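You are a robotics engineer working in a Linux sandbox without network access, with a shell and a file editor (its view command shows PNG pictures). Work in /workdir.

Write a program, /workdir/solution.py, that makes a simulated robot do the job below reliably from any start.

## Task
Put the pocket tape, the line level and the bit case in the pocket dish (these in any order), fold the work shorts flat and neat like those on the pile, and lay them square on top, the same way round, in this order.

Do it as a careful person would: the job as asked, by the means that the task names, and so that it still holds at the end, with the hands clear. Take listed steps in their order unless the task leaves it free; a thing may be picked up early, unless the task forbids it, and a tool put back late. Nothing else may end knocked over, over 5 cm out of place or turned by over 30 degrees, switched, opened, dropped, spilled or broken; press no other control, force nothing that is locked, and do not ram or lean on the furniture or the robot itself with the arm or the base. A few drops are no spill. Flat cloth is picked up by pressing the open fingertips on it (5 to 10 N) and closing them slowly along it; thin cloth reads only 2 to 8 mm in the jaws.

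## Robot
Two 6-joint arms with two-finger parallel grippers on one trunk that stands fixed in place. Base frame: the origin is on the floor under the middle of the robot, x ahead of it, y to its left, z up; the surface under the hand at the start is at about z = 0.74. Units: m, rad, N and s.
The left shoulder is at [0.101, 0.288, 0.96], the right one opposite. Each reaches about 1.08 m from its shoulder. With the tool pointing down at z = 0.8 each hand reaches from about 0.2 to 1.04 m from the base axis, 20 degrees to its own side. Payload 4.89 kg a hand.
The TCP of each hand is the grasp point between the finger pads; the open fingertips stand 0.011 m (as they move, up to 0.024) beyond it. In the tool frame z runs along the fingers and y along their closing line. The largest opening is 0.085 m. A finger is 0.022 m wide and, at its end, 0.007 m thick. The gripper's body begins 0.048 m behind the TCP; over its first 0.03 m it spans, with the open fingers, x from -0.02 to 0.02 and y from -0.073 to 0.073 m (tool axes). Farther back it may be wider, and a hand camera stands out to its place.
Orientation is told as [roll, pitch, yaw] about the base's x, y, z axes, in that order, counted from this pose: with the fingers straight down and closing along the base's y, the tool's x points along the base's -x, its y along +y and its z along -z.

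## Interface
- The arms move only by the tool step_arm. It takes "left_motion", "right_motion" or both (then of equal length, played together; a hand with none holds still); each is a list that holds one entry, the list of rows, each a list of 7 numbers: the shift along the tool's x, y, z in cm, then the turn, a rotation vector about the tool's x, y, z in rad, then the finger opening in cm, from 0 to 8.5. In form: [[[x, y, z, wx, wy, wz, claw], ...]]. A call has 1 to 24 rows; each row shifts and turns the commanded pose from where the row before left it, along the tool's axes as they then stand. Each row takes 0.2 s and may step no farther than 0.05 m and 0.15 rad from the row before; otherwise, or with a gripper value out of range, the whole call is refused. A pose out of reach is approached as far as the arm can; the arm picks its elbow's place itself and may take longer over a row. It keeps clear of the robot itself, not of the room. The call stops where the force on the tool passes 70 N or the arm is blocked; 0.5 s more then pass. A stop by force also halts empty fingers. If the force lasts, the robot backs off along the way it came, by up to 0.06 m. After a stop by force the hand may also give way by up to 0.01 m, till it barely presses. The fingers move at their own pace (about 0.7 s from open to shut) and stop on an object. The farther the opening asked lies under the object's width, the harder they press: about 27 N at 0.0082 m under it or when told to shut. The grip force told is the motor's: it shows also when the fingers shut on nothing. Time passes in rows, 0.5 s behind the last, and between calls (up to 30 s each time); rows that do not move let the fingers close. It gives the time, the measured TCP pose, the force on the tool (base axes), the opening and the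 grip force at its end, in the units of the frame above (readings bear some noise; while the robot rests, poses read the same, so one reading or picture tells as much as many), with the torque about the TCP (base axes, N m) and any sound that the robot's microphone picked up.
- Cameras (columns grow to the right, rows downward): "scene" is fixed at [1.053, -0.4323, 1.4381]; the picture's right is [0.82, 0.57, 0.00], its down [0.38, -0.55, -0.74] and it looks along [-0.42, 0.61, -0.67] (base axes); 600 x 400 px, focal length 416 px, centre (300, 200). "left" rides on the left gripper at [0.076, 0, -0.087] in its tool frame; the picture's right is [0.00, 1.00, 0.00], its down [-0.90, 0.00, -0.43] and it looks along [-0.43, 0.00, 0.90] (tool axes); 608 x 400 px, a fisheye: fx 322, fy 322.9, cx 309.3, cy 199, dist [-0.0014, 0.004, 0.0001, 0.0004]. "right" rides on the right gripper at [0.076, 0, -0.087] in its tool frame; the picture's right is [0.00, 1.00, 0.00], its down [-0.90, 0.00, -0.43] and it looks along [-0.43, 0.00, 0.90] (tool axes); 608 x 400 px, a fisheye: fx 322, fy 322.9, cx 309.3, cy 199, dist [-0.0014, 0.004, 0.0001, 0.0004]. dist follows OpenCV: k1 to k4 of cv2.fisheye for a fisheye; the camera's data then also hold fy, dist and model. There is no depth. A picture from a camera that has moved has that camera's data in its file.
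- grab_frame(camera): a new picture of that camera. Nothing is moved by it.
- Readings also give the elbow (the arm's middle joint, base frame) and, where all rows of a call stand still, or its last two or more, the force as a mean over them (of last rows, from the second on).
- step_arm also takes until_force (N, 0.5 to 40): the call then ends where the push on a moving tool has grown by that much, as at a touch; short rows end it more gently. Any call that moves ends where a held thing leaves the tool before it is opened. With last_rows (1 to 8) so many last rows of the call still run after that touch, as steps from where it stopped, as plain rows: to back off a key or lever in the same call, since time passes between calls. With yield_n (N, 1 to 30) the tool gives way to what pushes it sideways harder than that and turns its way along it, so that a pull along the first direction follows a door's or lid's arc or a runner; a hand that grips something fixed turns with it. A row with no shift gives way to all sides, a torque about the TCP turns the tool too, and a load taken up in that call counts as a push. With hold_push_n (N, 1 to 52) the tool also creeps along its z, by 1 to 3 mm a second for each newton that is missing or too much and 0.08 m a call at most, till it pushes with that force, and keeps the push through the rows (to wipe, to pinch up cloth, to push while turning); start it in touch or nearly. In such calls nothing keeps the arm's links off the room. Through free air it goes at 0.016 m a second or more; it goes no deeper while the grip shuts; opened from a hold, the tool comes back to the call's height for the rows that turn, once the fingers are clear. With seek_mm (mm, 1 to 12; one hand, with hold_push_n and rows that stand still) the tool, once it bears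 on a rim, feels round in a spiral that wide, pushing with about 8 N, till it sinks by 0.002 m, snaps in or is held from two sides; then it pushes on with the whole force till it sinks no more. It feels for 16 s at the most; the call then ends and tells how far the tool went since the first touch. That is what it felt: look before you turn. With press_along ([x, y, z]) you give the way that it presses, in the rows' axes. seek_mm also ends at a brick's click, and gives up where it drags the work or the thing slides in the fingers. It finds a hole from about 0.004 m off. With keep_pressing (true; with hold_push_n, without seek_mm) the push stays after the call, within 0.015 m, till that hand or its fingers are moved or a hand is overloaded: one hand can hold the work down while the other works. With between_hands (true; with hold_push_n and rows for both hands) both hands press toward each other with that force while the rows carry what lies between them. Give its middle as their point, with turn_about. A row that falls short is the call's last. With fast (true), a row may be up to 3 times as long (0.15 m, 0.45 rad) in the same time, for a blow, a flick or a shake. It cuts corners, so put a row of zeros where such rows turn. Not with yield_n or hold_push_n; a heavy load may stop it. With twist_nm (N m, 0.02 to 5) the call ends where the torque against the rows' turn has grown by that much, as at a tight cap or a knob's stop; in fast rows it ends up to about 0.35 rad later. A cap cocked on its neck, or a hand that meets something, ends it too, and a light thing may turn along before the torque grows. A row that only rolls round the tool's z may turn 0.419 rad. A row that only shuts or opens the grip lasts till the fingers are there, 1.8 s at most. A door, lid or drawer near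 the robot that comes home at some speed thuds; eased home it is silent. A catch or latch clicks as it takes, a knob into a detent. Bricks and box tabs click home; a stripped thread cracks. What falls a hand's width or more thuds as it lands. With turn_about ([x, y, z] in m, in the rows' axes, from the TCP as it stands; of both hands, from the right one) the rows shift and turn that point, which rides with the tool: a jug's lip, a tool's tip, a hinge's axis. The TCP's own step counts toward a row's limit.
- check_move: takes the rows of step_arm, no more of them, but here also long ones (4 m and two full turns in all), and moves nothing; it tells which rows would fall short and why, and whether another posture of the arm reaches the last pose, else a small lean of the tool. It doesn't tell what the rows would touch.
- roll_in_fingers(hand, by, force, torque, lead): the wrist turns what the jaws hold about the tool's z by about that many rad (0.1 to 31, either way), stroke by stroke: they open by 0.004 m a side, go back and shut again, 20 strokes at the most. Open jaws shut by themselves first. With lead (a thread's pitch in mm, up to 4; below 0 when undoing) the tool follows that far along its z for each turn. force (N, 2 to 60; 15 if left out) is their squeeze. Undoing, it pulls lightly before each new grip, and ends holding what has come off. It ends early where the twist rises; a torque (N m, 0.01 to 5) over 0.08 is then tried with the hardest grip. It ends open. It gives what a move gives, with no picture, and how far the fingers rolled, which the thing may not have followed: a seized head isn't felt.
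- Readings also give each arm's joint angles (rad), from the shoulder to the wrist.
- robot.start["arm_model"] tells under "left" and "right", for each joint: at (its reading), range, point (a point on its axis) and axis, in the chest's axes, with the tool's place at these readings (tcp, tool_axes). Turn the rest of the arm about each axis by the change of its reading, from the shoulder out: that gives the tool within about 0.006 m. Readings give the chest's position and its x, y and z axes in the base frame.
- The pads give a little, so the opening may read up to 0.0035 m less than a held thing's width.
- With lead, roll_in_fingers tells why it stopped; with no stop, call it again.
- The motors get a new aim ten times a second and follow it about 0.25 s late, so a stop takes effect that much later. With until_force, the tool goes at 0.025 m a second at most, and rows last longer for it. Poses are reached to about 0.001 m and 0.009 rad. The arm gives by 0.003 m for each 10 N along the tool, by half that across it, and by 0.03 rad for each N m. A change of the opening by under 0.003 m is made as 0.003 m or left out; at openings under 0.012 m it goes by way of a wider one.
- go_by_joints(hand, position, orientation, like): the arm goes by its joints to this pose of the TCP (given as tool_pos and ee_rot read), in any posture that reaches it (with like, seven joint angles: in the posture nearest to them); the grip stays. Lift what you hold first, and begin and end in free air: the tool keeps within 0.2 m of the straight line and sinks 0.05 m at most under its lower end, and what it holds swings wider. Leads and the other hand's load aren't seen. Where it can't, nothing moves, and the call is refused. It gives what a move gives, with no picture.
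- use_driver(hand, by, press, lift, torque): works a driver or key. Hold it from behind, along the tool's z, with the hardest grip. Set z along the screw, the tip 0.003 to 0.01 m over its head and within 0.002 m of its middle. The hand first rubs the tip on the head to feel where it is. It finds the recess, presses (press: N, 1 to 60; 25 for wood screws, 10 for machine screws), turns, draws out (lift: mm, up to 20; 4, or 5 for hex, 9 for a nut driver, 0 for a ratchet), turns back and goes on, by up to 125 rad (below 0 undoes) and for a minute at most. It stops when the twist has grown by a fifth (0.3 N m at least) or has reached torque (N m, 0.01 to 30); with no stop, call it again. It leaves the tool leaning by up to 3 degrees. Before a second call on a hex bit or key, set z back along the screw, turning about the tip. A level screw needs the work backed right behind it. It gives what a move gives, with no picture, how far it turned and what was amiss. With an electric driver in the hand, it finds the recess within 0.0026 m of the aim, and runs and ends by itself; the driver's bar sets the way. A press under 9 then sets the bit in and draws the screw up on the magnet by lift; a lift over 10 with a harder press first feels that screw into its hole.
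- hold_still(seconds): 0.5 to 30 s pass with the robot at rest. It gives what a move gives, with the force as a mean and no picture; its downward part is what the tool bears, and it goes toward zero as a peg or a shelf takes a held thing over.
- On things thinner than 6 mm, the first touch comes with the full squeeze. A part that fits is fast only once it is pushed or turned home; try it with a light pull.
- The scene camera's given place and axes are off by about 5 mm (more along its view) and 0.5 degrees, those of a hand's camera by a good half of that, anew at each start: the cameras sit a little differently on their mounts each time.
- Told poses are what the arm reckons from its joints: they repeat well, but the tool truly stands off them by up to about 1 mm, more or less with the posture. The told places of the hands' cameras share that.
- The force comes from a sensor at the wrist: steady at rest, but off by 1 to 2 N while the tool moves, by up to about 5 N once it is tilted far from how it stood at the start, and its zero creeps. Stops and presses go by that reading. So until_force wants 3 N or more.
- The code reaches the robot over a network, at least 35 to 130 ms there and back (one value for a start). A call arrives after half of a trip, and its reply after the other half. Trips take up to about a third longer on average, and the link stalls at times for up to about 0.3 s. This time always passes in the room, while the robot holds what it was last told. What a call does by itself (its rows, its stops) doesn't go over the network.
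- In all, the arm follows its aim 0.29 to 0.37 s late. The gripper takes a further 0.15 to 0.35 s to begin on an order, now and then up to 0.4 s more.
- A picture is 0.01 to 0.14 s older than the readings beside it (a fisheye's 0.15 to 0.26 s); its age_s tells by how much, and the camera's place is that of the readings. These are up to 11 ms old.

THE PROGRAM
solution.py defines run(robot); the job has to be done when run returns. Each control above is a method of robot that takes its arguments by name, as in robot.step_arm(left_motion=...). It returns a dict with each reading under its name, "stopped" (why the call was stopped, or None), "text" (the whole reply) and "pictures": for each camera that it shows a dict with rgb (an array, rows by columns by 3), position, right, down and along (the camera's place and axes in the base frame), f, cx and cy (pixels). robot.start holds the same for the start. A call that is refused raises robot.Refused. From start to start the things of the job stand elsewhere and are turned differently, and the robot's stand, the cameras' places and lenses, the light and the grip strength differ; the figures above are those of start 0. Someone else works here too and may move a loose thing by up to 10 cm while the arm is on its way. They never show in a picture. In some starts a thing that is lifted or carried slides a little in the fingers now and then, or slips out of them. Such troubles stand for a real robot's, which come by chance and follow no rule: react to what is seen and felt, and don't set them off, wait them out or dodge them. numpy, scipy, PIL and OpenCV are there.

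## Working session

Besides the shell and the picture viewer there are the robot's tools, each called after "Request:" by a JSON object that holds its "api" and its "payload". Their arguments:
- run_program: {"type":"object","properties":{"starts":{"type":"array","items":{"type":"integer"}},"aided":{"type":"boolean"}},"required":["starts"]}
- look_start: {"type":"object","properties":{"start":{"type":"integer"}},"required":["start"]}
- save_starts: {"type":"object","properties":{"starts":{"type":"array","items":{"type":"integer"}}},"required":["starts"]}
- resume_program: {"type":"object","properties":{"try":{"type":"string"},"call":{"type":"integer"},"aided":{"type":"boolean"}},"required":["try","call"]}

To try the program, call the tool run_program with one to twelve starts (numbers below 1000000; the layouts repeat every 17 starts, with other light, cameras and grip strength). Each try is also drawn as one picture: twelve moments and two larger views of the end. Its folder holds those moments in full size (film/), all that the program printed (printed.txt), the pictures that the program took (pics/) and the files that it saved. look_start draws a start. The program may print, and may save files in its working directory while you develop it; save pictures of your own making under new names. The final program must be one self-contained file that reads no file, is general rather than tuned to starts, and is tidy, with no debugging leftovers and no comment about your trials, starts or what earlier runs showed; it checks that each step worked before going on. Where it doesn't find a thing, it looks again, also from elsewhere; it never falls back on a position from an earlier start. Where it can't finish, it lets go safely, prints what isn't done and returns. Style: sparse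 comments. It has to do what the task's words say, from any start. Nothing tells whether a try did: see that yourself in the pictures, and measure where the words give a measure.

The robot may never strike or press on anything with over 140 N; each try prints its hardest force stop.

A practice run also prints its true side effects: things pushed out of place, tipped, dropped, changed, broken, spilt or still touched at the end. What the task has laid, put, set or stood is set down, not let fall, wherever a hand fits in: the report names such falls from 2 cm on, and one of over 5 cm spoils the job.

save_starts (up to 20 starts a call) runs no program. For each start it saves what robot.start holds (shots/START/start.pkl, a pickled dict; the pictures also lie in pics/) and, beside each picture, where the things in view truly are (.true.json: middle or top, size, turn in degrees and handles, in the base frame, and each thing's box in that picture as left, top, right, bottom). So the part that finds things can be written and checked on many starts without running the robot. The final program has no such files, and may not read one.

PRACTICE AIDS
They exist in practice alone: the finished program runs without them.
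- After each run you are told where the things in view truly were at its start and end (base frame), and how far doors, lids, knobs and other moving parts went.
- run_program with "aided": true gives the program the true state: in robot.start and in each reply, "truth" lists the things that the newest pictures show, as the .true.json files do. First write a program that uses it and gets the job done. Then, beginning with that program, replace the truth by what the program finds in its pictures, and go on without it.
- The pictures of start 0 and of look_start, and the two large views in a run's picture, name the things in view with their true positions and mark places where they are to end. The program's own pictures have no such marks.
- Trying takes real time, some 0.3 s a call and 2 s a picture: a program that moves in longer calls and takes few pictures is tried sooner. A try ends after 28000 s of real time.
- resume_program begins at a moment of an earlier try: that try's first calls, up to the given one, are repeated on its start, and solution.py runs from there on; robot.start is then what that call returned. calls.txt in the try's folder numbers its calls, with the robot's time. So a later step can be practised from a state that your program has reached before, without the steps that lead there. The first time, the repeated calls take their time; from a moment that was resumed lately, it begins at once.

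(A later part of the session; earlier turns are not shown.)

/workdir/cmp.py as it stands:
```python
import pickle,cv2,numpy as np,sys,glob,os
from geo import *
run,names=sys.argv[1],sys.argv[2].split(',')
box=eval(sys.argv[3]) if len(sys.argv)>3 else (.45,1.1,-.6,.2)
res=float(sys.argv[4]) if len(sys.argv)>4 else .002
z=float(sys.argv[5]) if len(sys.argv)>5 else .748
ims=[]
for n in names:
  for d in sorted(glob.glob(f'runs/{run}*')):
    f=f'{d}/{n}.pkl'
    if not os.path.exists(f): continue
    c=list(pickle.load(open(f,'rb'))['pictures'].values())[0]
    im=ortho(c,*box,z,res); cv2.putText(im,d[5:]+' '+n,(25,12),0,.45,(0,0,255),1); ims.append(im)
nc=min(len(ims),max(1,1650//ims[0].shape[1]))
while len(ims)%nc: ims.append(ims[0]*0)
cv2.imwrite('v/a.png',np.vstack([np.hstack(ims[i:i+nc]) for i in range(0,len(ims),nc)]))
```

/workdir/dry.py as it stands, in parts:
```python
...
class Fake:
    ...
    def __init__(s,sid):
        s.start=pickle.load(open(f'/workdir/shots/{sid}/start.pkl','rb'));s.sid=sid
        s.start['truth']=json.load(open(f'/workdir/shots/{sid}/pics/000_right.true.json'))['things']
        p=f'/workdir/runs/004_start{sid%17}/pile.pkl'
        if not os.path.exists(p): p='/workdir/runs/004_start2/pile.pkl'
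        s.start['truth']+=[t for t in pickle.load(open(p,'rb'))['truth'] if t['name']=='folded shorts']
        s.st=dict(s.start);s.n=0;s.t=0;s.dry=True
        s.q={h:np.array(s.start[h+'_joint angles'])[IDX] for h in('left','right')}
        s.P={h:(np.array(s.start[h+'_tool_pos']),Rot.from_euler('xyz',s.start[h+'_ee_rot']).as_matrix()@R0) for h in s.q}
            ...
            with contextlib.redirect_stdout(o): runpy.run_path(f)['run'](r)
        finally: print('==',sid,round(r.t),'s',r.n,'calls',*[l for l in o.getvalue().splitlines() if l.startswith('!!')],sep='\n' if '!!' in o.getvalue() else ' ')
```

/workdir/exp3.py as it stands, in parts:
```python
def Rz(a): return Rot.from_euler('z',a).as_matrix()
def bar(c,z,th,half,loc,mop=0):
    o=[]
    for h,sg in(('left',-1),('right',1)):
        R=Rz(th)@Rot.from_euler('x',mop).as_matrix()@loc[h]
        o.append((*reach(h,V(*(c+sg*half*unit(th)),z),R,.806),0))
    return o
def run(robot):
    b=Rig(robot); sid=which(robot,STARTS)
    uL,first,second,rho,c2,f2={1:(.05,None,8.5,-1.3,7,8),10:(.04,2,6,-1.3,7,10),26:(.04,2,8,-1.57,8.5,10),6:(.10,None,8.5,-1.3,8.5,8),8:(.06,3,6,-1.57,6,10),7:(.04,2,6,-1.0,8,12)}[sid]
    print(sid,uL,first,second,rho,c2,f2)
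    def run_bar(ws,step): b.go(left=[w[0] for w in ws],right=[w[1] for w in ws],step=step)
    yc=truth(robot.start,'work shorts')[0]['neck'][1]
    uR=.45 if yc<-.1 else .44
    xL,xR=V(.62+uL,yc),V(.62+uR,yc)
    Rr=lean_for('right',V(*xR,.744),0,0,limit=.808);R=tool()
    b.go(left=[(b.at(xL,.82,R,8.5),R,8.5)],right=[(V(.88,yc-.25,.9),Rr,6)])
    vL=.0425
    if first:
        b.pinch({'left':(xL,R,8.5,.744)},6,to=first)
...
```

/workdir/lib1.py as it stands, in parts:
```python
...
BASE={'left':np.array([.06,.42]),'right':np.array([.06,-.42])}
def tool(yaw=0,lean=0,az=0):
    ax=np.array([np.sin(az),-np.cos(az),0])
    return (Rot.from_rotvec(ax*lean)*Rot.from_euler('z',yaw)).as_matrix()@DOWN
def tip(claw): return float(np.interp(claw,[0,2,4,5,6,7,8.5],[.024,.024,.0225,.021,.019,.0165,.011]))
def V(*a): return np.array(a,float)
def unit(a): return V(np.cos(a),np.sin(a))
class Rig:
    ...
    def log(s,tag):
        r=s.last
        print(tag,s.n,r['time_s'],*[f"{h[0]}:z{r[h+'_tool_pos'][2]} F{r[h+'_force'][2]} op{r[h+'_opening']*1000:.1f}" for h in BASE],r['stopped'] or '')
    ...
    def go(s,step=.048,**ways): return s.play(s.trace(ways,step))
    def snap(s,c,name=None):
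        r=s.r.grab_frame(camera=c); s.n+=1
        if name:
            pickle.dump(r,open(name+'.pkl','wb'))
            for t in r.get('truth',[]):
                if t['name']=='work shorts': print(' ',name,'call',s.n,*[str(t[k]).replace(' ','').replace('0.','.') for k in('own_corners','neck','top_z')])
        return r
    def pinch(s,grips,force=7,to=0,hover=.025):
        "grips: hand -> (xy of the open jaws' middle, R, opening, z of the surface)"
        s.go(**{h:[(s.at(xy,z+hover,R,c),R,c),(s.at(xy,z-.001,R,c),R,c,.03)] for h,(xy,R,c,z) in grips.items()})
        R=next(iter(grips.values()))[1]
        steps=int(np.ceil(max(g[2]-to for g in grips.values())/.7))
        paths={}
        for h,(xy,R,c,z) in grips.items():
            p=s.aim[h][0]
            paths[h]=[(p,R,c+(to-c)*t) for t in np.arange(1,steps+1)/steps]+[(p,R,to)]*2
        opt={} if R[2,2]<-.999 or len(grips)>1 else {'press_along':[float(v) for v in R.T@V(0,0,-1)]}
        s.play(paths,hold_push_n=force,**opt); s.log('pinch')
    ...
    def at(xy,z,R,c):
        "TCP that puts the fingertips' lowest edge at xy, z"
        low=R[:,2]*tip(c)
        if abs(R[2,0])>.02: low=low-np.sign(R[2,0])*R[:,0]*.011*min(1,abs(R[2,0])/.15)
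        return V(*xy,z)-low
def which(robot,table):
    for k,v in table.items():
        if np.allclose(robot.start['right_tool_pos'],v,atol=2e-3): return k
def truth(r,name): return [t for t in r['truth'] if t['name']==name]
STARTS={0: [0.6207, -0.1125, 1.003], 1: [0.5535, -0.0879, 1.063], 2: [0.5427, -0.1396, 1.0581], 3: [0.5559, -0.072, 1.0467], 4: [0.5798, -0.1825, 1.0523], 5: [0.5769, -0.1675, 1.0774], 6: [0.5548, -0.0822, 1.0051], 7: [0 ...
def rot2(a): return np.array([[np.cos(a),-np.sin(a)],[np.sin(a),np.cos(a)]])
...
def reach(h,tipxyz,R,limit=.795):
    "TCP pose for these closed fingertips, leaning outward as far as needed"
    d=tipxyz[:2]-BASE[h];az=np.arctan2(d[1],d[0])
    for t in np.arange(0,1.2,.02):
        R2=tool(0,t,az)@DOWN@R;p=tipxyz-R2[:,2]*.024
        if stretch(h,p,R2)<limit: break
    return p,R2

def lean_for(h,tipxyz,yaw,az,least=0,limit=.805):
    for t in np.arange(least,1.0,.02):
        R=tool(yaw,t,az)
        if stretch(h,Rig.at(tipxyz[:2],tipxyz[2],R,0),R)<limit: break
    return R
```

```bash
cd /workdir && python3 - <<'E'
s=open('lib1.py').read()
s=s.replace("def pinch(s,grips,force=7,to=0,hover=.025):","def pinch(s,grips,force=7,to=0,hover=.025,comp=False):")
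s=s.replace("""            paths[h]=[(p,R,c+(to-c)*t) for t in np.arange(1,steps+1)/steps]+[(p,R,to)]*2
""","""            cs=[c+(to-c)*t for t in np.arange(1,steps+1)/steps]+[to]*2
            paths[h]=[(p-R[:,2]*(tip(k)-tip(c))*comp,R,k) for k in cs]
""")
s+='''
def Rz(a): return Rot.from_euler('z',a).as_matrix()
def bar(c,z,th,half,loc,mop=0):
    o=[]
    for h,sg in(('left',-1),('right',1)):
        R=Rz(th)@Rot.from_euler('x',mop).as_matrix()@loc[h]
        o.append((*reach(h,V(*(c+sg*half*unit(th)),z),R,.806),0))
    return o
def trailer(g0,a0,g1,a1,arm=V(.17,.15),n=14):
    "grip points and headings of a drag from g0,a0 to g1,a1"
    d,off=np.linalg.norm(arm),np.arctan2(arm[1],arm[0])
    w0,w1=g0+rot2(a0)@arm,g1+rot2(a1)@arm;t=(np.arange(n)+.5)/n
    hd=lambda A,t:a0+(a1-a0)*t+A*np.sin(np.pi*t)
    def miss(A):
        m=-unit(hd(A,t)+off).mean(1);return abs(np.arctan2(np.cross(V(*m,0),V(*(w1-w0),0))[2],m@(w1-w0))),m
    A=min(np.arange(-1.2,1.2,.005),key=lambda A:miss(A)[0]);L=np.linalg.norm(w1-w0)/np.linalg.norm(miss(A)[1])
    W=w0-np.cumsum(unit(hd(A,t)+off).T,0)*L/n;a=hd(A,t+.5/n)
    return [(w-rot2(k)@arm,k) for w,k in zip(W,a)]
'''
open('lib1.py','w').write(s)
E
cat > exp4.py <<'E'
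def run(robot):
    b=Rig(robot); sid=which(robot,STARTS)
    comp,second,zl,iron,grip,zc={1:(1,7,.88,1,'keep',.80),10:(0,7,.88,0,'keep',.85),26:(1,6,.82,1,'keep',.82),6:(0,7,.95,1,'straddle',.82),8:(1,8,.88,0,'top',.82),7:(1,6,.88,1,'scoop',.82)}[sid]
    print(sid,comp,second,zl,iron,grip,zc)
    rho,c2,f2=-1.3,7,10
    def run_bar(ws,step): b.go(left=[w[0] for w in ws],right=[w[1] for w in ws],step=step)
    yc=truth(robot.start,'work shorts')[0]['neck'][1]
    uL,uR=.04,.45 if yc<-.1 else .44
    xL,xR=V(.62+uL,yc),V(.62+uR,yc)
    Rr=lean_for('right',V(*xR,.744),0,0,limit=.808);R=tool()
    b.go(left=[(b.at(xL,.92,R,8.5),R,8.5)],right=[(V(.78,-.67,1.1),tool(0,.1,np.pi),8.5)])
    t=max(truth(b.snap('right','pile'),'folded shorts'),key=lambda t:t['centre'][2])
    P,psi=V(*t['centre'][:2]),np.radians(t['turn_deg']+90)
    b.go(left=[(b.at(xL,.82,R,8.5),R,8.5)],right=[(V(.88,yc-.25,.9),Rr,6)])
    b.pinch({'left':(xL,R,8.5,.744)},6,to=2,comp=comp)
    b.go(left=[(V(*xL,.785),R,2)]+[(None,None,second)]*2)
    vL=.0425+(second-2)/200
    b.pinch({'left':(xL,R,second,.744)},8,hover=.015,comp=comp)
    R=tool(0,.6,-np.pi/2)
    b.go(left=[(V(*xL,.77)-R[:,2]*.024,R,0)],right=[(V(.95,yc-.12,.84),Rr,6)])
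    b.pinch({'right':(xR,Rr,6,.744)},8,comp=comp);vR=.03
    half=(uR-uL)/2
    loc={'left':R,'right':Rr}
    c0=(xL+xR)/2;n=unit(rho+np.pi/2)
    end=V(.87,yc+.04);st=end-n*.40
    ws=[bar(c0+V(-.04,0),.83,0,half,loc)]
    loc['right']=tool(0,.3)
    ws+=[bar(c0+V(-.08,0),.93,-.25,half,loc),bar(c0+V(-.14,0),1.04,-.6,half,loc)]
    loc['left']=tool();c0=c0+V(-.14,0)
    ws+=[bar(c0+(st-c0)*t,1.06,-.6+(rho+.6)*t,half,loc) for t in(.33,.66,1)]
    run_bar(ws,.04);b.snap('right','hang')
    run_bar([bar(st+n*s,z,rho,half,loc) for s,z in((0,zl),(.1,zl),(.27,.80),(.37,.757),(.4,.757))],.04);b.log('laid');b.snap('right','held')
    def let_go(hands,n,c=3,iron=0):
        w={}
        for h in hands:
            p,R,_=b.aim[h];t=p+R[:,2]*.024
            w[h]=[(None,None,c/2),(None,None,c)]+[(*reach(h,t+V(*n*a,z),R,.81),c,.025) for a,z in(((.01,.003),(.03,.015)),((.03,.002),(.07,.006)))[iron]]+[(*reach(h,t+V(*n*(.03,.07)[iron],.06),R,.81),c)]
        return w
    w=let_go(BASE,n,3,iron)
    b.go(left=w['left']+[(V(.72,.2,.95),tool(-1.2),8.5)],right=w['right']+[(V(.76,yc-.04,1.1),tool(0,.1,np.pi),8.5)])
    b.snap('right','half')
    a=rho-np.arctan2(vL-vR,uR-uL);eu,ev=unit(a),unit(a-np.pi/2)
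    o=end+unit(rho)*half-eu*uR-ev*vR
    gL,gR=o+eu*.2+ev*.035,o+eu*.2+ev*.255
    th0=a-np.pi/2;half=.11
    Rl=lean_for('left',V(*gL,.748),th0,th0+np.pi);Rr=tool(th0+np.pi,.45,th0+np.pi)
    b.go(left=[(V(.72,.15,.92),tool(-2),c2),(b.at(gL,.82,Rl,c2),Rl,c2)],right=[(V(.55,-.3,.9),Rr,c2),(b.at(gR,.82,Rr,c2),Rr,c2)])
    b.pinch({'left':(gL,Rl,c2,.748)},f2,comp=comp);b.pinch({'right':(gR,Rr,c2,.748)},f2,comp=comp)
    loc={'left':tool(0,0),'right':tool(np.pi,.45,np.pi)}
    a0=.8;c0=(gL+gR)/2;th1=a0-np.pi/2;g0=V(.87,yc-.22)
    end=g0-half*unit(th1);n=-unit(a0);st=end-n*.27;mid=V(.76,yc+.03)
    ws=[bar(c0,.81,th0,half,loc),bar(mid,.92,th0+.4,half,loc),bar(mid,1.02,th0+.9,half,loc)]
    loc={'left':tool(0,.2),'right':tool(np.pi,0,np.pi)}
    ws+=[bar(mid+(st-mid)*t,1.03,th0+.9+(th1-th0-.9)*t,half,loc) for t in(.33,.66,1)]
    run_bar(ws,.04)
    run_bar([bar(st+n*.27*t,1.03-.265*min(1,t/.87),th1,half,loc) for t in np.linspace(0,1,7)[1:]],.035);b.log('laid2')
    w=let_go(['left'] if grip=='keep' else BASE,n)
    watch=(V(.66,yc-.02,1.08),tool(-.9,.3,-.9),8.5)
    w['left']+=[(V(.66,.0,.95),tool(-.6),8.5),(V(.68,yc+.1,1.08),tool(-.6,.1,-.6),8.5)]
    if 'right' in w: w['right']+=[(None,None,7)]*2
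    b.go(**w);b.snap('left','folded')
    inset=.037;lean=0
    if grip!='keep':
        inset,c,lean={'straddle':(.022,7,0),'top':(.045,5,0),'scoop':(.012,6,.6)}[grip]
        g0=g0+unit(a0)*(inset-.037);R=tool(th1+np.pi,lean,a0)
        if lean:
            g=g0-unit(a0)*.04
            b.go(right=[(V(*g,.84),R,c),(V(*g,.782),R,c,.03),(V(*g0,.782)-V(*unit(a0)*.012,0),R,c,.02)]+[(None,None,k) for k in(4.5,3,1.5,0,0,0,0)]);b.log('scoop')
        else: b.pinch({'right':(g0,R,c,.757)},8,hover=.05,comp=comp)
    g1=P+rot2(psi)@V(-.139+inset,.1585-.245)
    way=trailer(g0,a0,g1,psi)
    def held(g,a,z): return (*reach('right',V(*g,z),tool(a+np.pi/2,lean,a)),0)
    ws=[held(g,a,zc if i<len(way)-2 else (zc+.795)/2 if i<len(way)-1 else .793) for i,(g,a) in enumerate(way)]
    b.go(right=[held(g0,a0,zc-.02)]+ws[:5],step=.035);print('  plan',*way[4]);b.snap('right','d1')
    b.go(right=ws[5:10],left=[watch]*5,step=.035);print('  plan',*way[9]);b.snap('left','d2')
    b.go(right=ws[10:],step=.035);b.log('placed');b.snap('left','d3')
    w=let_go(['right'],-unit(psi))
    b.go(right=w['right']+[(V(P[0],P[1],1.1),tool(0,.1,np.pi),8.5)],left=[(V(.6,.1,1.05),tool(),8.5)]*6)
    b.snap('right','placed');print('pile',P,round(psi,3),'waist',(P+rot2(psi)@V(.139,-.039)).round(3),(P+rot2(psi)@V(.139,.158)).round(3))
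E
python3 - <<'E'
import pickle
print([t for t in pickle.load(open('/workdir/runs/004_start2/pile.pkl','rb'))['truth']])
E
```

```text
[{'name': 'pocket tape', 'centre': [0.727, 0.221, 0.752], 'size': [0.053, 0.048, 0.024], 'yaw': -175.0, 'tilt': 0, 'foot_top_z': [0.74, 0.764]}, {'name': 'dish', 'top': [0.964, 0.249, 0.744], 'size': [0.114, 0.164], 'yaw': -121.0}, {'name': 'line level', 'centre': [0.748, 0.31, 0.749], 'size': [0.075, 0.016, 0.018], 'yaw': -113.0, 'tilt': 0, 'foot_top_z': [0.74, 0.758]}, {'name': 'bit case', 'centre': [0.657, 0.338, 0.749], 'size': [0.052, 0.03, 0.018], 'yaw': -178.0, 'tilt': 0, 'foot_top_z': [0.74, 0.758]}, {'name': 'work shorts', 'centre': [0.858, -0.19, 0.743], 'corners': [[1.099, 0.005, 0.751], [0.62, 0.127, 0.747], [0.62, -0.507, 0.746], [1.1, -0.388, 0.747]], 'top_z': 0.758, 'own_corners': [[0.62, 0.127, 0.747], [0.62, -0.507, 0.746], [1.1, -0.388, 0.747], [1.099, 0.005, 0.751]], 'lies_open': 1.0, 'neck': [1.1, -0.19, 0.742]}, {'name': 'folded shorts', 'centre': [0.84, -0.717, 0.764], 'size': [0.317, 0.278, 0.016], 'yaw': -85.0, 'tilt': 0, 'foot_top_z': [0.756, 0.772]}, {'name': 'folded shorts', 'centre': [0.846, -0.722, 0.748], 'size': [0.317, 0.278, 0.016], 'yaw': -87.0, 'tilt': 0, 'foot_top_z': [0.74, 0.756]}, {'name': 'pocket dish', 'centre': [0.964, 0.249, 0.755], 'size': [0.12, 0.17, 0.03], 'yaw': -121.0, 'tilt': 0, 'foot_top_z': [0.74, 0.77]}]
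```

```bash
cd /workdir && sed -i "s/t\['turn_deg'\]/t['yaw']/" exp4.py && python3 - <<'E'
import json
s=open('dry.py').read()
s=s.replace("""        s.st=dict(s.start)""","""        if sid%17 in(1,9,10): s.start['truth']=[t for t in s.start['truth'] if t['name']!='folded shorts']+[{'name':'folded shorts','centre':{1:[.755,-.673,.764]}.get(sid,[.82,-.69,.764]),'yaw':-91}]
        s.st=dict(s.start)""")
s=s.replace("""finally: print('==',sid,round(r.t),'s',r.n,'calls',*[l for l in o.getvalue().splitlines() if l.startswith('!!')],sep='\\n' if '!!' in o.getvalue() else ' ')""","""finally: print('==',sid,round(r.t),'s',r.n,'calls',*['\\n  '+l for l in o.getvalue().splitlines() if l.startswith('!!')])""")
s=s.replace("low<.04","low<.03")
open('dry.py','w').write(s)
E
cat lib1.py exp4.py > solution.py; python3 dry.py 1 10 26 6 8 7; python3 - <<'E'
exec(open('/workdir/lib1.py').read())
for P,psi,yc in((V(.801,-.722),-.3,-.19),(V(.755,-.673),0,-.14),(V(.867,-.666),.03,-.19),(V(.774,-.626),.2,-.09)):
    g1=P+rot2(psi)@V(-.139+.037,.1585-.245)
    print([ (g.round(2).tolist(),round(float(a),2)) for g,a in trailer(V(.87,yc-.22),.8,g1,psi)[1::2]],g1)
E
```

```text
== 1 71 s 34 calls
== 10 70 s 34 calls 
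  !! call 19 {} clear [0.034, 3.0, 5.0, 1.0] low 0.073 
  !! call 20 {} clear [0.034, 3.0, 5.0, 0.0] low 0.073 
  !! call 29 {'right': (0.004, 3, [0.99, -0.59, 0.87], [-0.33, 1.17, 0.49, 1.88, 1.54, -3.05])} clear [0.177, 5.0, 0.0, 3.0] low 0.178
== 26 70 s 34 calls 
  !! call 19 {} clear [0.036, 3.0, 5.0, 1.0] low 0.073 
  !! call 20 {} clear [0.036, 3.0, 5.0, 0.0] low 0.075 
  !! call 29 {'right': (0.004, 3, [0.99, -0.59, 0.84], [-0.33, 1.21, 0.48, 1.89, 1.54, -3.05])} clear [0.176, 5.0, 0.0, 3.0] low 0.148
== 6 74 s 36 calls
== 8 75 s 36 calls
== 7 75 s 35 calls 
  !! call 19 {} clear [0.036, 3.0, 5.0, 1.0] low 0.073 
  !! call 20 {} clear [0.036, 3.0, 5.0, 0.0] low 0.075 
  !! call 28 {'right': (0.061, 11, [0.98, -0.6, 0.84], [-0.47, 1.16, 0.7, 2.05, 0.97, -3.05])} clear [0.31, 4.0, 0.0, 0.0] low 0.068 
  !! call 30 {'right': (0.066, 3, [0.99, -0.64, 0.84], [-0.5, 1.18, 0.71, 2.18, 0.94, -3.05])} clear [0.238, 5.0, 0.0, 3.0] low 0.102
[([0.93, -0.48], 1.04), ([0.99, -0.55], 1.21), ([1.02, -0.62], 1.23), ([1.01, -0.7], 1.07), ([0.94, -0.78], 0.74), ([0.82, -0.82], 0.26), ([0.68, -0.77], -0.3)] [ 0.67799318 -0.77449355]
[([0.89, -0.43], 0.9), ([0.91, -0.5], 0.97), ([0.92, -0.57], 0.95), ([0.9, -0.64], 0.84), ([0.84, -0.71], 0.62), ([0.76, -0.75], 0.33), ([0.65, -0.76], 0.0)] [ 0.653  -0.7595]
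[([0.93, -0.47], 1.06), ([1.0, -0.52], 1.25), ([1.03, -0.57], 1.31), ([1.04, -0.64], 1.2), ([0.99, -0.71], 0.92), ([0.89, -0.76], 0.51), ([0.77, -0.76], 0.03)] [ 0.76764051 -0.75552062]
[([0.89, -0.38], 0.87), ([0.9, -0.45], 0.91), ([0.9, -0.52], 0.9), ([0.88, -0.58], 0.81), ([0.84, -0.65], 0.66), ([0.77, -0.7], 0.44), ([0.69, -0.73], 0.2)] [ 0.69121811 -0.73104003]
```

```bash
cd /workdir && python3 - <<'E'
s=open('exp4.py').read()
s=s.replace("tool(a+np.pi/2,lean,a)","tool(min(a+np.pi/2,2.5) if grip=='keep' else a-np.pi/2,lean,a)").replace("R=tool(th1+np.pi,lean,a0)","R=tool(th1,lean,a0)")
s=s.replace("if 'right' in w: w['right']+=[(None,None,7)]*2","if 'right' in w: w['right']+=[(V(*g0,.88),tool(.8),7),(None,tool(th1),7)]")
s=s.replace("Rr=tool(th0+np.pi,.45,th0+np.pi)","Rr=tool(th0+np.pi,.5,th0+np.pi)").replace("tool(np.pi,.45,np.pi)","tool(np.pi,.5,np.pi)").replace("end=V(.87,yc+.04)","end=V(.865,yc+.05)")
open('exp4.py','w').write(s)
E
cat lib1.py exp4.py > solution.py; python3 dry.py 1 10 26 6 8 7
```

```text
== 1 71 s 34 calls
== 10 70 s 34 calls
== 26 70 s 34 calls
== 6 77 s 37 calls
== 8 78 s 37 calls
== 7 79 s 37 calls
```

Request:
{"api": "run_program", "payload": {"starts": [1,10,26,6,8,7], "aided": true}}

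```text
start 1: the program ran to its end; ended at 88 s after 34 calls; force stops 0; side effects: none; picture: runs/009_start1/film.png
truly, at the start (base frame, m): pocket tape middle [0.722, 0.221, 0.752], turned 10.0 degrees; dish top [0.869, 0.304, 0.744], turned -72.0 degrees; line level middle [0.711, 0.303, 0.749], turned -30.0 degrees; bit case middle [0.737, 0.435, 0.749], turned 79.0 degrees; work shorts middle [0.858, -0.14, 0.743], its own corners (two of the hem, then the upper outer ends) [[0.62, 0.177, 0.747], [0.62, -0.457, 0.746], [1.1, -0.338, 0.747], [1.099, 0.055, 0.751]], the middle of its top edge [1.1, -0.14, 0.742], 100% lying open; pocket dish middle [0.869, 0.304, 0.755], turned -72.0 degrees
truly, at the end (base frame, m): pocket tape middle [0.722, 0.221, 0.752], turned 10.0 degrees; dish top [0.869, 0.304, 0.744], turned -72.0 degrees; line level middle [0.711, 0.303, 0.749], turned -30.0 degrees; bit case middle [0.737, 0.435, 0.749], turned 79.0 degrees; work shorts middle [0.78, -0.698, 0.778], its own corners (two of the hem, then the upper outer ends) [[0.791, -0.865, 0.748], [0.772, -0.838, 0.742], [0.898, -0.81, 0.756], [0.91, -0.8, 0.743]], the middle of its top edge [0.97, -0.63, 0.753], 31% lying open; folded shorts middle [0.754, -0.673, 0.764], turned -91.0 degrees; folded shorts middle [0.761, -0.679, 0.748], turned -93.0 degrees
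1 1 7 0.88 1 keep 0.8
  pile call 2 [[.62,.177,.747],[.62,-.457,.746],[1.1,-.338,.747],[1.099,.055,.751]] [1.1,-.14,.742] .758
pinch 5 12.0 l:z0.7662 F6.0 op18.5 r:z0.8997 F-2.1 op60.3 
pinch 8 20.0 l:z0.7661 F9.4 op3.6 r:z0.8998 F-2.3 op60.3 
pinch 11 32.3 l:z0.7881 F-1.8 op3.6 r:z0.7685 F7.4 op8.3 
  hang call 13 [[.416,.066,.807],[.391,.058,.806],[.539,-.407,.884],[.572,-.392,.889]] [.541,-.417,1.066] 1.085
laid 14 42.0 l:z0.7791 F0.3 op3.6 r:z0.7797 F-0.6 op6.8 
  held call 15 [[.565,.104,.738],[.556,.102,.747],[.761,-.347,.758],[.768,-.343,.743]] [.928,-.309,.766] .781
  half call 17 [[.565,.104,.738],[.556,.102,.747],[.76,-.347,.758],[.768,-.343,.743]] [.948,-.303,.748] .767
pinch 20 56.2 l:z0.769 F10.3 op8.1 r:z0.8408 F-1.2 op69.9 
pinch 22 61.3 l:z0.7692 F9.0 op7.5 r:z0.7702 F10.5 op9.1 
laid2 24 70.0 l:z0.7886 F-0.7 op6.0 r:z0.7878 F1.8 op5.7 
  folded call 26 [[1.024,-.287,.749],[.972,-.317,.741],[1.009,-.148,.762],[1.007,-.136,.746]] [.868,-.015,.755] .79
  plan [ 0.92373412 -0.53622552] 0.9810610511773287
  d1 call 28 [[1.072,-.454,.748],[1.018,-.484,.741],[1.042,-.319,.761],[1.04,-.307,.745]] [.89,-.2,.755] .823
  plan [ 0.84566728 -0.71046483] 0.6265663193528703
  d2 call 30 [[1.017,-.713,.746],[.957,-.707,.741],[1.065,-.591,.762],[1.07,-.578,.745]] [1.007,-.406,.755] .824
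placed 31 82.3 l:z1.08 F-0.8 op85.3 r:z0.8159 F3.4 op6.0 
  d3 call 32 [[.792,-.866,.75],[.774,-.838,.743],[.898,-.81,.758],[.911,-.8,.744]] [.971,-.63,.755] .819
  placed call 34 [[.791,-.865,.748],[.772,-.838,.742],[.898,-.81,.756],[.91,-.8,.743]] [.97,-.63,.753] .812
pile [ 0.755 -0.673] -0.017 waist [ 0.893 -0.714] [ 0.897 -0.517]

start 10: the program ran to its end; ended at 97 s after 34 calls; force stops 0; side effects: none; picture: runs/009_start10/film.png
truly, at the start (base frame, m): pocket tape middle [0.637, 0.377, 0.752], turned 68.0 degrees; dish top [0.849, 0.261, 0.744], turned -117.0 degrees; line level middle [0.624, 0.256, 0.749], turned 88.0 degrees; bit case middle [0.68, 0.188, 0.749], turned 18.0 degrees; work shorts middle [0.858, -0.19, 0.743], its own corners (two of the hem, then the upper outer ends) [[0.62, 0.127, 0.747], [0.62, -0.507, 0.746], [1.1, -0.388, 0.747], [1.099, 0.005, 0.751]], the middle of its top edge [1.1, -0.19, 0.742], 100% lying open
truly, at the end (base frame, m): pocket tape middle [0.637, 0.377, 0.752], turned 68.0 degrees; dish top [0.849, 0.261, 0.744], turned -117.0 degrees; line level middle [0.624, 0.256, 0.749], turned 88.0 degrees; bit case middle [0.68, 0.188, 0.749], turned 18.0 degrees; work shorts middle [0.887, -0.718, 0.777], its own corners (two of the hem, then the upper outer ends) [[0.901, -0.894, 0.746], [0.891, -0.868, 0.741], [1.011, -0.829, 0.758], [1.003, -0.818, 0.743]], the middle of its top edge [1.074, -0.646, 0.747], 30% lying open; folded shorts middle [0.859, -0.684, 0.764], turned -86.0 degrees; folded shorts middle [0.866, -0.689, 0.748], turned -89.0 degrees; pocket dish middle [0.849, 0.261, 0.755], turned -117.0 degrees
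10 0 7 0.88 0 keep 0.85
  pile call 2 [[.62,.127,.747],[.62,-.507,.746],[1.1,-.388,.747],[1.099,.005,.751]] [1.1,-.19,.742] .758
pinch 5 10.7 l:z0.7667 F5.7 op19.6 r:z0.8998 F0.0 op60.4 
pinch 8 23.1 l:z0.7666 F9.4 op6.0 r:z0.9 F0.5 op60.4 
pinch 11 36.5 l:z0.7878 F-1.3 op3.6 r:z0.7686 F7.4 op8.8 
  hang call 13 [[.425,.02,.807],[.4,.011,.806],[.523,-.459,.886],[.571,-.438,.891]] [.539,-.46,1.067] 1.085
laid 14 46.5 l:z0.7794 F-0.2 op3.6 r:z0.7803 F-0.5 op4.8 
  held call 15 [[.563,.052,.736],[.553,.048,.75],[.764,-.396,.758],[.773,-.39,.742]] [.926,-.354,.768] .786
  half call 17 [[.563,.052,.736],[.552,.048,.75],[.764,-.397,.758],[.773,-.39,.742]] [.95,-.346,.747] .768
pinch 20 61.0 l:z0.7692 F10.3 op10.4 r:z0.8408 F0.3 op70.0 
pinch 22 68.2 l:z0.7692 F9.8 op10.4 r:z0.7707 F11.0 op10.8 
laid2 24 77.1 l:z0.7895 F-0.7 op6.8 r:z0.7896 F3.6 op8.0 
  folded call 26 [[1.023,-.353,.748],[1.005,-.371,.741],[1.012,-.214,.761],[1.0,-.219,.744]] [.876,-.077,.745] .802
  plan [ 1.00523625 -0.54961068] 1.2509843949570776
  d1 call 28 [[1.14,-.482,.745],[1.127,-.505,.75],[1.085,-.344,.76],[1.075,-.353,.743]] [.91,-.262,.745] .888
  plan [ 0.97621782 -0.72194377] 0.8960848497781199
  d2 call 30 [[1.134,-.74,.745],[1.107,-.749,.743],[1.172,-.602,.761],[1.159,-.601,.743]] [1.09,-.428,.745] .888
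placed 31 90.1 l:z1.0807 F-0.3 op85.2 r:z0.8161 F1.9 op8.0 
  d3 call 32 [[.902,-.894,.747],[.892,-.868,.741],[1.01,-.829,.758],[1.003,-.817,.743]] [1.074,-.646,.748] .828
off right [-0.0194 -0.0148 -0.0343] ['right hand out of reach, approached as far as the arm can: row 22 (row 22: joint 3 at its end (1 is at the shoulder); short by 0.016 m and 0.087 rad)']
  placed call 34 [[.901,-.894,.746],[.891,-.868,.741],[1.011,-.829,.758],[1.003,-.818,.743]] [1.074,-.646,.747] .812
pile [ 0.86  -0.683] 0.07 waist [ 1.001 -0.712] [ 0.988 -0.516]

start 26: the program ran to its end; ended at 91 s after 34 calls; force stops 0; side effects: none; picture: runs/009_start26/film.png
truly, at the start (base frame, m): pocket tape middle [0.74, 0.167, 0.752], turned 41.0 degrees; dish top [0.956, 0.234, 0.744], turned -89.0 degrees; line level middle [0.738, 0.287, 0.749], turned 111.0 degrees; bit case middle [0.639, 0.171, 0.749], turned -25.0 degrees; work shorts middle [0.858, -0.19, 0.743], its own corners (two of the hem, then the upper outer ends) [[0.62, 0.127, 0.747], [0.62, -0.507, 0.746], [1.1, -0.388, 0.747], [1.099, 0.005, 0.751]], the middle of its top edge [1.1, -0.19, 0.742], 100% lying open
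truly, at the end (base frame, m): pocket tape middle [0.74, 0.167, 0.752], turned 41.0 degrees; dish top [0.956, 0.234, 0.744], turned -89.0 degrees; line level middle [0.738, 0.287, 0.749], turned 111.0 degrees; bit case middle [0.639, 0.171, 0.749], turned -25.0 degrees; work shorts middle [0.815, -0.713, 0.778], its own corners (two of the hem, then the upper outer ends) [[0.836, -0.873, 0.743], [0.809, -0.842, 0.741], [0.939, -0.826, 0.769], [0.937, -0.819, 0.743]], the middle of its top edge [1.01, -0.656, 0.751], 30% lying open; folded shorts middle [0.786, -0.675, 0.764], turned -87.0 degrees; folded shorts middle [0.792, -0.68, 0.748], turned -90.0 degrees
26 1 6 0.82 1 keep 0.82
  pile call 2 [[.62,.127,.747],[.62,-.507,.746],[1.1,-.388,.747],[1.099,.005,.751]] [1.1,-.19,.742] .758
pinch 5 12.3 l:z0.766 F5.7 op17.9 r:z0.8997 F0.5 op60.4 
pinch 8 19.9 l:z0.7661 F9.3 op3.4 r:z0.8998 F0.6 op60.4 
pinch 11 32.8 l:z0.7883 F-0.8 op3.4 r:z0.7696 F8.6 op7.6 
  hang call 13 [[.412,.012,.806],[.373,.0,.807],[.513,-.465,.887],[.557,-.449,.888]] [.541,-.463,1.067] 1.083
laid 14 43.7 l:z0.7793 F0.1 op3.4 r:z0.7803 F0.4 op4.9 
  held call 15 [[.566,.051,.738],[.555,.044,.766],[.765,-.397,.759],[.772,-.392,.743]] [.927,-.356,.768] .783
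  half call 17 [[.566,.051,.738],[.555,.044,.766],[.764,-.397,.759],[.772,-.393,.743]] [.949,-.348,.752] .773
pinch 20 58.8 l:z0.7689 F10.1 op4.2 r:z0.8413 F0.4 op70.3 
pinch 22 64.3 l:z0.769 F9.7 op4.2 r:z0.7701 F9.8 op10.3 
laid2 24 73.1 l:z0.7888 F0.0 op3.4 r:z0.7869 F1.3 op6.5 
  folded call 26 [[1.025,-.334,.755],[.892,-.388,.741],[1.007,-.21,.781],[1.015,-.206,.745]] [.896,-.075,.756] .799
  plan [ 0.9353868  -0.56339893] 1.024013703563867
  d1 call 28 [[1.083,-.486,.754],[.953,-.544,.746],[1.056,-.363,.778],[1.062,-.36,.744]] [.932,-.24,.756] .852
  plan [ 0.87089937 -0.72078971] 0.6920694990592114
  d2 call 30 [[1.041,-.729,.754],[.93,-.685,.746],[1.086,-.615,.777],[1.092,-.613,.744]] [1.048,-.442,.754] .855
placed 31 84.9 l:z1.0807 F0.2 op85.1 r:z0.8175 F2.8 op6.8 
  d3 call 32 [[.837,-.872,.744],[.809,-.841,.741],[.939,-.825,.772],[.938,-.819,.743]] [1.01,-.656,.751] .829
  placed call 34 [[.836,-.873,.743],[.809,-.842,.741],[.939,-.826,.769],[.937,-.819,.743]] [1.01,-.656,.751] .815
pile [ 0.786 -0.675] 0.052 waist [ 0.927 -0.707] [ 0.917 -0.51 ]

start 6: the program ran to its end; ended at 107 s after 37 calls; force stops 0; side effects: none; picture: runs/009_start6/film.png
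truly, at the start (base frame, m): pocket tape middle [0.858, 0.43, 0.752], turned -127.0 degrees; dish top [0.901, 0.25, 0.744], turned -83.0 degrees; line level middle [0.747, 0.335, 0.749], turned 70.0 degrees; bit case middle [0.624, 0.287, 0.749], turned 172.0 degrees; work shorts middle [0.858, -0.14, 0.743], its own corners (two of the hem, then the upper outer ends) [[0.62, 0.177, 0.747], [0.62, -0.457, 0.746], [1.1, -0.338, 0.747], [1.099, 0.055, 0.751]], the middle of its top edge [1.1, -0.14, 0.742], 100% lying open
truly, at the end (base frame, m): pocket tape middle [0.858, 0.43, 0.752], turned -127.0 degrees; dish top [0.901, 0.25, 0.744], turned -83.0 degrees; line level middle [0.747, 0.335, 0.749], turned 70.0 degrees; bit case middle [0.624, 0.287, 0.749], turned 172.0 degrees; work shorts middle [0.79, -0.662, 0.78], its own corners (two of the hem, then the upper outer ends) [[0.832, -0.834, 0.761], [0.825, -0.818, 0.751], [0.933, -0.749, 0.772], [0.946, -0.73, 0.757]], the middle of its top edge [0.968, -0.56, 0.785], 31% lying open; folded shorts middle [0.798, -0.65, 0.764], turned -83.0 degrees; folded shorts middle [0.805, -0.655, 0.748], turned -85.0 degrees
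6 0 7 0.95 1 straddle 0.82
  pile call 2 [[.62,.177,.747],[.62,-.457,.746],[1.1,-.338,.747],[1.099,.055,.751]] [1.1,-.14,.742] .758
pinch 5 10.9 l:z0.7666 F6.4 op18.7 r:z0.8999 F-0.9 op60.5 
pinch 8 20.6 l:z0.7667 F8.1 op3.6 r:z0.8999 F-1.4 op60.5 
pinch 11 35.0 l:z0.7895 F1.0 op3.6 r:z0.7673 F7.9 op7.9 
  hang call 13 [[.411,.061,.807],[.385,.054,.808],[.506,-.409,.891],[.541,-.403,.892]] [.539,-.415,1.065] 1.086
laid 14 45.4 l:z0.7804 F-0.3 op3.6 r:z0.7802 F-0.8 op4.8 
  held call 15 [[.565,.101,.739],[.555,.102,.748],[.761,-.346,.756],[.777,-.342,.746]] [.926,-.307,.767] .788
  half call 17 [[.564,.101,.738],[.555,.102,.747],[.759,-.346,.756],[.776,-.342,.746]] [.947,-.3,.753] .765
pinch 20 63.4 l:z0.7695 F10.4 op8.4 r:z0.8398 F-1.0 op70.3 
pinch 22 71.0 l:z0.7695 F10.5 op7.9 r:z0.7697 F9.4 op10.1 
laid2 24 79.8 l:z0.79 F0.3 op6.7 r:z0.788 F2.5 op6.7 
  folded call 27 [[1.016,-.314,.745],[.971,-.342,.741],[1.01,-.154,.764],[1.004,-.141,.749]] [.869,-.02,.753] .789
pinch 29 93.9 l:z1.0812 F-0.3 op85.2 r:z0.774 F10.9 op8.9 
  plan [ 0.92152516 -0.5280007 ] 1.0129082238762614
  d1 call 31 [[1.057,-.47,.745],[.998,-.499,.742],[1.022,-.327,.759],[1.012,-.306,.749]] [.862,-.219,.763] .858
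  plan [ 0.86385158 -0.68897449] 0.7106627898174718
  d2 call 33 [[1.016,-.687,.747],[.951,-.682,.741],[1.047,-.559,.756],[1.049,-.535,.748]] [.967,-.382,.759] .86
placed 34 101.6 l:z1.0808 F0.8 op85.2 r:z0.8171 F0.1 op7.7 
  d3 call 35 [[.833,-.834,.765],[.826,-.819,.752],[.933,-.75,.774],[.946,-.73,.758]] [.968,-.56,.784] .834
  placed call 37 [[.832,-.834,.761],[.825,-.818,.751],[.933,-.749,.772],[.946,-.73,.757]] [.968,-.56,.785] .807
pile [ 0.798 -0.65 ] 0.122 waist [ 0.941 -0.672] [ 0.917 -0.476]

start 8: the program ran to its end; ended at 112 s after 37 calls; force stops 0; side effects: none; picture: runs/009_start8/film.png
truly, at the start (base frame, m): pocket tape middle [0.652, 0.387, 0.752], turned 39.0 degrees; dish top [0.959, 0.355, 0.744], turned -72.0 degrees; line level middle [0.772, 0.4, 0.749], turned -32.0 degrees; bit case middle [0.725, 0.302, 0.749], turned -115.0 degrees; work shorts middle [0.858, -0.09, 0.743], its own corners (two of the hem, then the upper outer ends) [[0.62, 0.227, 0.747], [0.62, -0.407, 0.746], [1.1, -0.288, 0.747], [1.099, 0.105, 0.751]], the middle of its top edge [1.1, -0.09, 0.742], 100% lying open
truly, at the end (base frame, m): pocket tape middle [0.652, 0.387, 0.752], turned 39.0 degrees; dish top [0.959, 0.355, 0.744], turned -72.0 degrees; line level middle [0.772, 0.4, 0.749], turned -32.0 degrees; bit case middle [0.725, 0.302, 0.749], turned -115.0 degrees; work shorts middle [0.801, -0.623, 0.78], its own corners (two of the hem, then the upper outer ends) [[0.909, -0.75, 0.756], [0.881, -0.764, 0.749], [0.929, -0.715, 0.764], [0.922, -0.701, 0.748]], the middle of its top edge [0.953, -0.523, 0.753], 29% lying open; folded shorts middle [0.774, -0.626, 0.764], turned -78.0 degrees; folded shorts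 middle [0.781, -0.63, 0.748], turned -80.0 degrees
8 1 8 0.88 0 top 0.82
  pile call 2 [[.62,.227,.747],[.62,-.407,.746],[1.1,-.288,.747],[1.099,.105,.751]] [1.1,-.09,.742] .758
pinch 5 13.0 l:z0.7667 F5.6 op18.4 r:z0.9005 F-0.3 op60.5 
pinch 8 26.5 l:z0.7672 F8.4 op7.6 r:z0.9006 F-0.8 op60.5 
pinch 11 38.7 l:z0.7878 F-1.5 op4.0 r:z0.7676 F7.8 op7.9 
  hang call 13 [[.414,.118,.82],[.387,.104,.808],[.521,-.361,.885],[.564,-.345,.888]] [.542,-.365,1.063] 1.088
laid 14 50.4 l:z0.7797 F-0.5 op4.0 r:z0.78 F0.7 op6.5 
  held call 15 [[.578,.162,.741],[.562,.152,.739],[.761,-.299,.758],[.767,-.291,.742]] [.928,-.26,.764] .786
  half call 17 [[.578,.162,.741],[.562,.152,.739],[.76,-.299,.758],[.766,-.291,.743]] [.947,-.253,.749] .767
pinch 20 65.1 l:z0.7689 F10.0 op7.6 r:z0.8388 F-0.4 op70.4 
pinch 22 70.8 l:z0.7689 F10.0 op7.6 r:z0.7702 F8.8 op11.5 
laid2 24 80.3 l:z0.7866 F0.1 op6.8 r:z0.7893 F1.5 op7.6 
  folded call 27 [[1.018,-.217,.751],[1.007,-.265,.742],[1.007,-.093,.763],[1.001,-.091,.746]] [.866,.04,.752] .789
pinch 29 97.7 l:z1.0811 F-0.7 op85.1 r:z0.7739 F8.1 op10.1 
  plan [ 0.90768614 -0.4762437 ] 0.9179391761555385
  d1 call 31 [[1.047,-.346,.75],[1.044,-.393,.742],[1.027,-.291,.762],[1.02,-.284,.745]] [.888,-.158,.758] .838
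  plan [ 0.84691241 -0.64494062] 0.6635395698431761
  d2 call 33 [[1.031,-.569,.75],[1.013,-.602,.742],[1.032,-.523,.762],[1.028,-.513,.745]] [.964,-.342,.754] .838
placed 34 106.1 l:z1.0806 F-0.9 op85.1 r:z0.8154 F1.0 op7.9 
  d3 call 35 [[.91,-.75,.757],[.882,-.763,.75],[.929,-.715,.768],[.923,-.702,.75]] [.954,-.524,.754] .812
  placed call 37 [[.909,-.75,.756],[.881,-.764,.749],[.929,-.715,.764],[.922,-.701,.748]] [.953,-.523,.753] .809
pile [ 0.774 -0.626] 0.209 waist [ 0.918 -0.635] [ 0.877 -0.443]

start 7: the program ran to its end; ended at 112 s after 37 calls; force stops 0; side effects: none; picture: runs/009_start7/film.png
truly, at the start (base frame, m): pocket tape middle [0.685, 0.25, 0.752], turned 74.0 degrees; dish top [0.893, 0.253, 0.744], turned -65.0 degrees; line level middle [0.724, 0.326, 0.749], turned -10.0 degrees; bit case middle [0.62, 0.162, 0.749], turned 69.0 degrees; work shorts middle [0.858, -0.19, 0.743], its own corners (two of the hem, then the upper outer ends) [[0.62, 0.127, 0.746], [0.62, -0.507, 0.746], [1.1, -0.388, 0.747], [1.099, 0.005, 0.75]], the middle of its top edge [1.1, -0.19, 0.742], 100% lying open; pocket dish middle [0.893, 0.253, 0.755], turned -65.0 degrees
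truly, at the end (base frame, m): pocket tape middle [0.685, 0.25, 0.752], turned 74.0 degrees; dish top [0.893, 0.253, 0.744], turned -65.0 degrees; line level middle [0.724, 0.326, 0.749], turned -10.0 degrees; bit case middle [0.62, 0.162, 0.749], turned 69.0 degrees; work shorts middle [0.871, -0.309, 0.75], its own corners (two of the hem, then the upper outer ends) [[1.043, -0.332, 0.744], [1.025, -0.369, 0.741], [1.019, -0.222, 0.755], [1.009, -0.199, 0.746]], the middle of its top edge [0.867, -0.105, 0.766], 33% lying open; folded shorts middle [0.801, -0.722, 0.764], turned -107.0 degrees; folded shorts middle [0.805, -0.729, 0.748], turned -109.0 degrees; pocket dish middle [0.893, 0.253, 0.755], turned -65.0 degrees
7 1 6 0.88 1 scoop 0.82
  pile call 2 [[.62,.127,.746],[.62,-.507,.746],[1.1,-.388,.747],[1.099,.005,.75]] [1.1,-.19,.742] .758
pinch 5 12.2 l:z0.7657 F5.2 op18.4 r:z0.9 F0.5 op60.5 
pinch 8 23.9 l:z0.7658 F7.8 op4.8 r:z0.9001 F0.3 op60.5 
pinch 11 38.4 l:z0.7873 F-0.2 op4.8 r:z0.7688 F8.2 op7.1 
  hang call 13 [[.415,.014,.804],[.391,.006,.804],[.529,-.46,.886],[.563,-.447,.889]] [.542,-.464,1.071] 1.083
laid 14 49.2 l:z0.7786 F0.1 op5.3 r:z0.778 F-0.2 op6.4 
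  held call 15 [[.559,.049,.733],[.552,.047,.741],[.762,-.399,.759],[.769,-.395,.743]] [.927,-.359,.768] .781
  half call 17 [[.559,.049,.733],[.552,.047,.741],[.761,-.399,.759],[.769,-.395,.743]] [.95,-.351,.748] .767
pinch 20 62.9 l:z0.7695 F9.5 op7.6 r:z0.839 F0.4 op70.4 
pinch 22 67.8 l:z0.7695 F9.6 op7.6 r:z0.7709 F10.5 op8.5 
laid2 24 77.3 l:z0.7894 F-0.1 op6.0 r:z0.7908 F1.6 op5.3 
  folded call 27 [[1.023,-.329,.743],[1.0,-.363,.741],[1.016,-.215,.757],[1.01,-.19,.746]] [.883,-.076,.765] .797
scoop 28 95.4 l:z1.081 F0.3 op85.1 r:z0.7828 F0.6 op0.7 
off right [-0.0582  0.0776  0.0016] []
STOP stopped in row 8 (right hand): the held thing left the tool; the commanded pose is now the measured one
  plan [ 0.98545352 -0.59089015] 1.2236961208662789
  d1 call 30 [[1.043,-.332,.744],[1.025,-.369,.741],[1.019,-.222,.755],[1.009,-.199,.746]] [.867,-.105,.766] .787
  plan [ 0.91397155 -0.78281182] 0.724196082462792
  d2 call 32 [[1.043,-.332,.744],[1.025,-.369,.741],[1.019,-.222,.755],[1.009,-.199,.746]] [.867,-.105,.766] .787
placed 33 104.0 l:z1.0803 F0.4 op85.1 r:z0.8118 F0.5 op0.0 
  d3 call 34 [[1.043,-.332,.744],[1.025,-.369,.741],[1.019,-.222,.755],[1.009,-.199,.746]] [.867,-.105,.766] .787
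  placed call 37 [[1.043,-.332,.744],[1.025,-.369,.741],[1.019,-.222,.755],[1.009,-.199,.746]] [.867,-.105,.766] .787
pile [ 0.801 -0.722] -0.297 waist [ 0.923 -0.8  ] [ 0.98  -0.612]
```

```bash
cd /workdir && python3 cmp.py 009 half,folded "(.5,1.1,-.55,.2)" .0028 .755 && cp v/a.png v/b.png && python3 cmp.py 009 placed "(.55,1.1,-1.0,-.4)" .0012 .78
```

```text
(no output)
```

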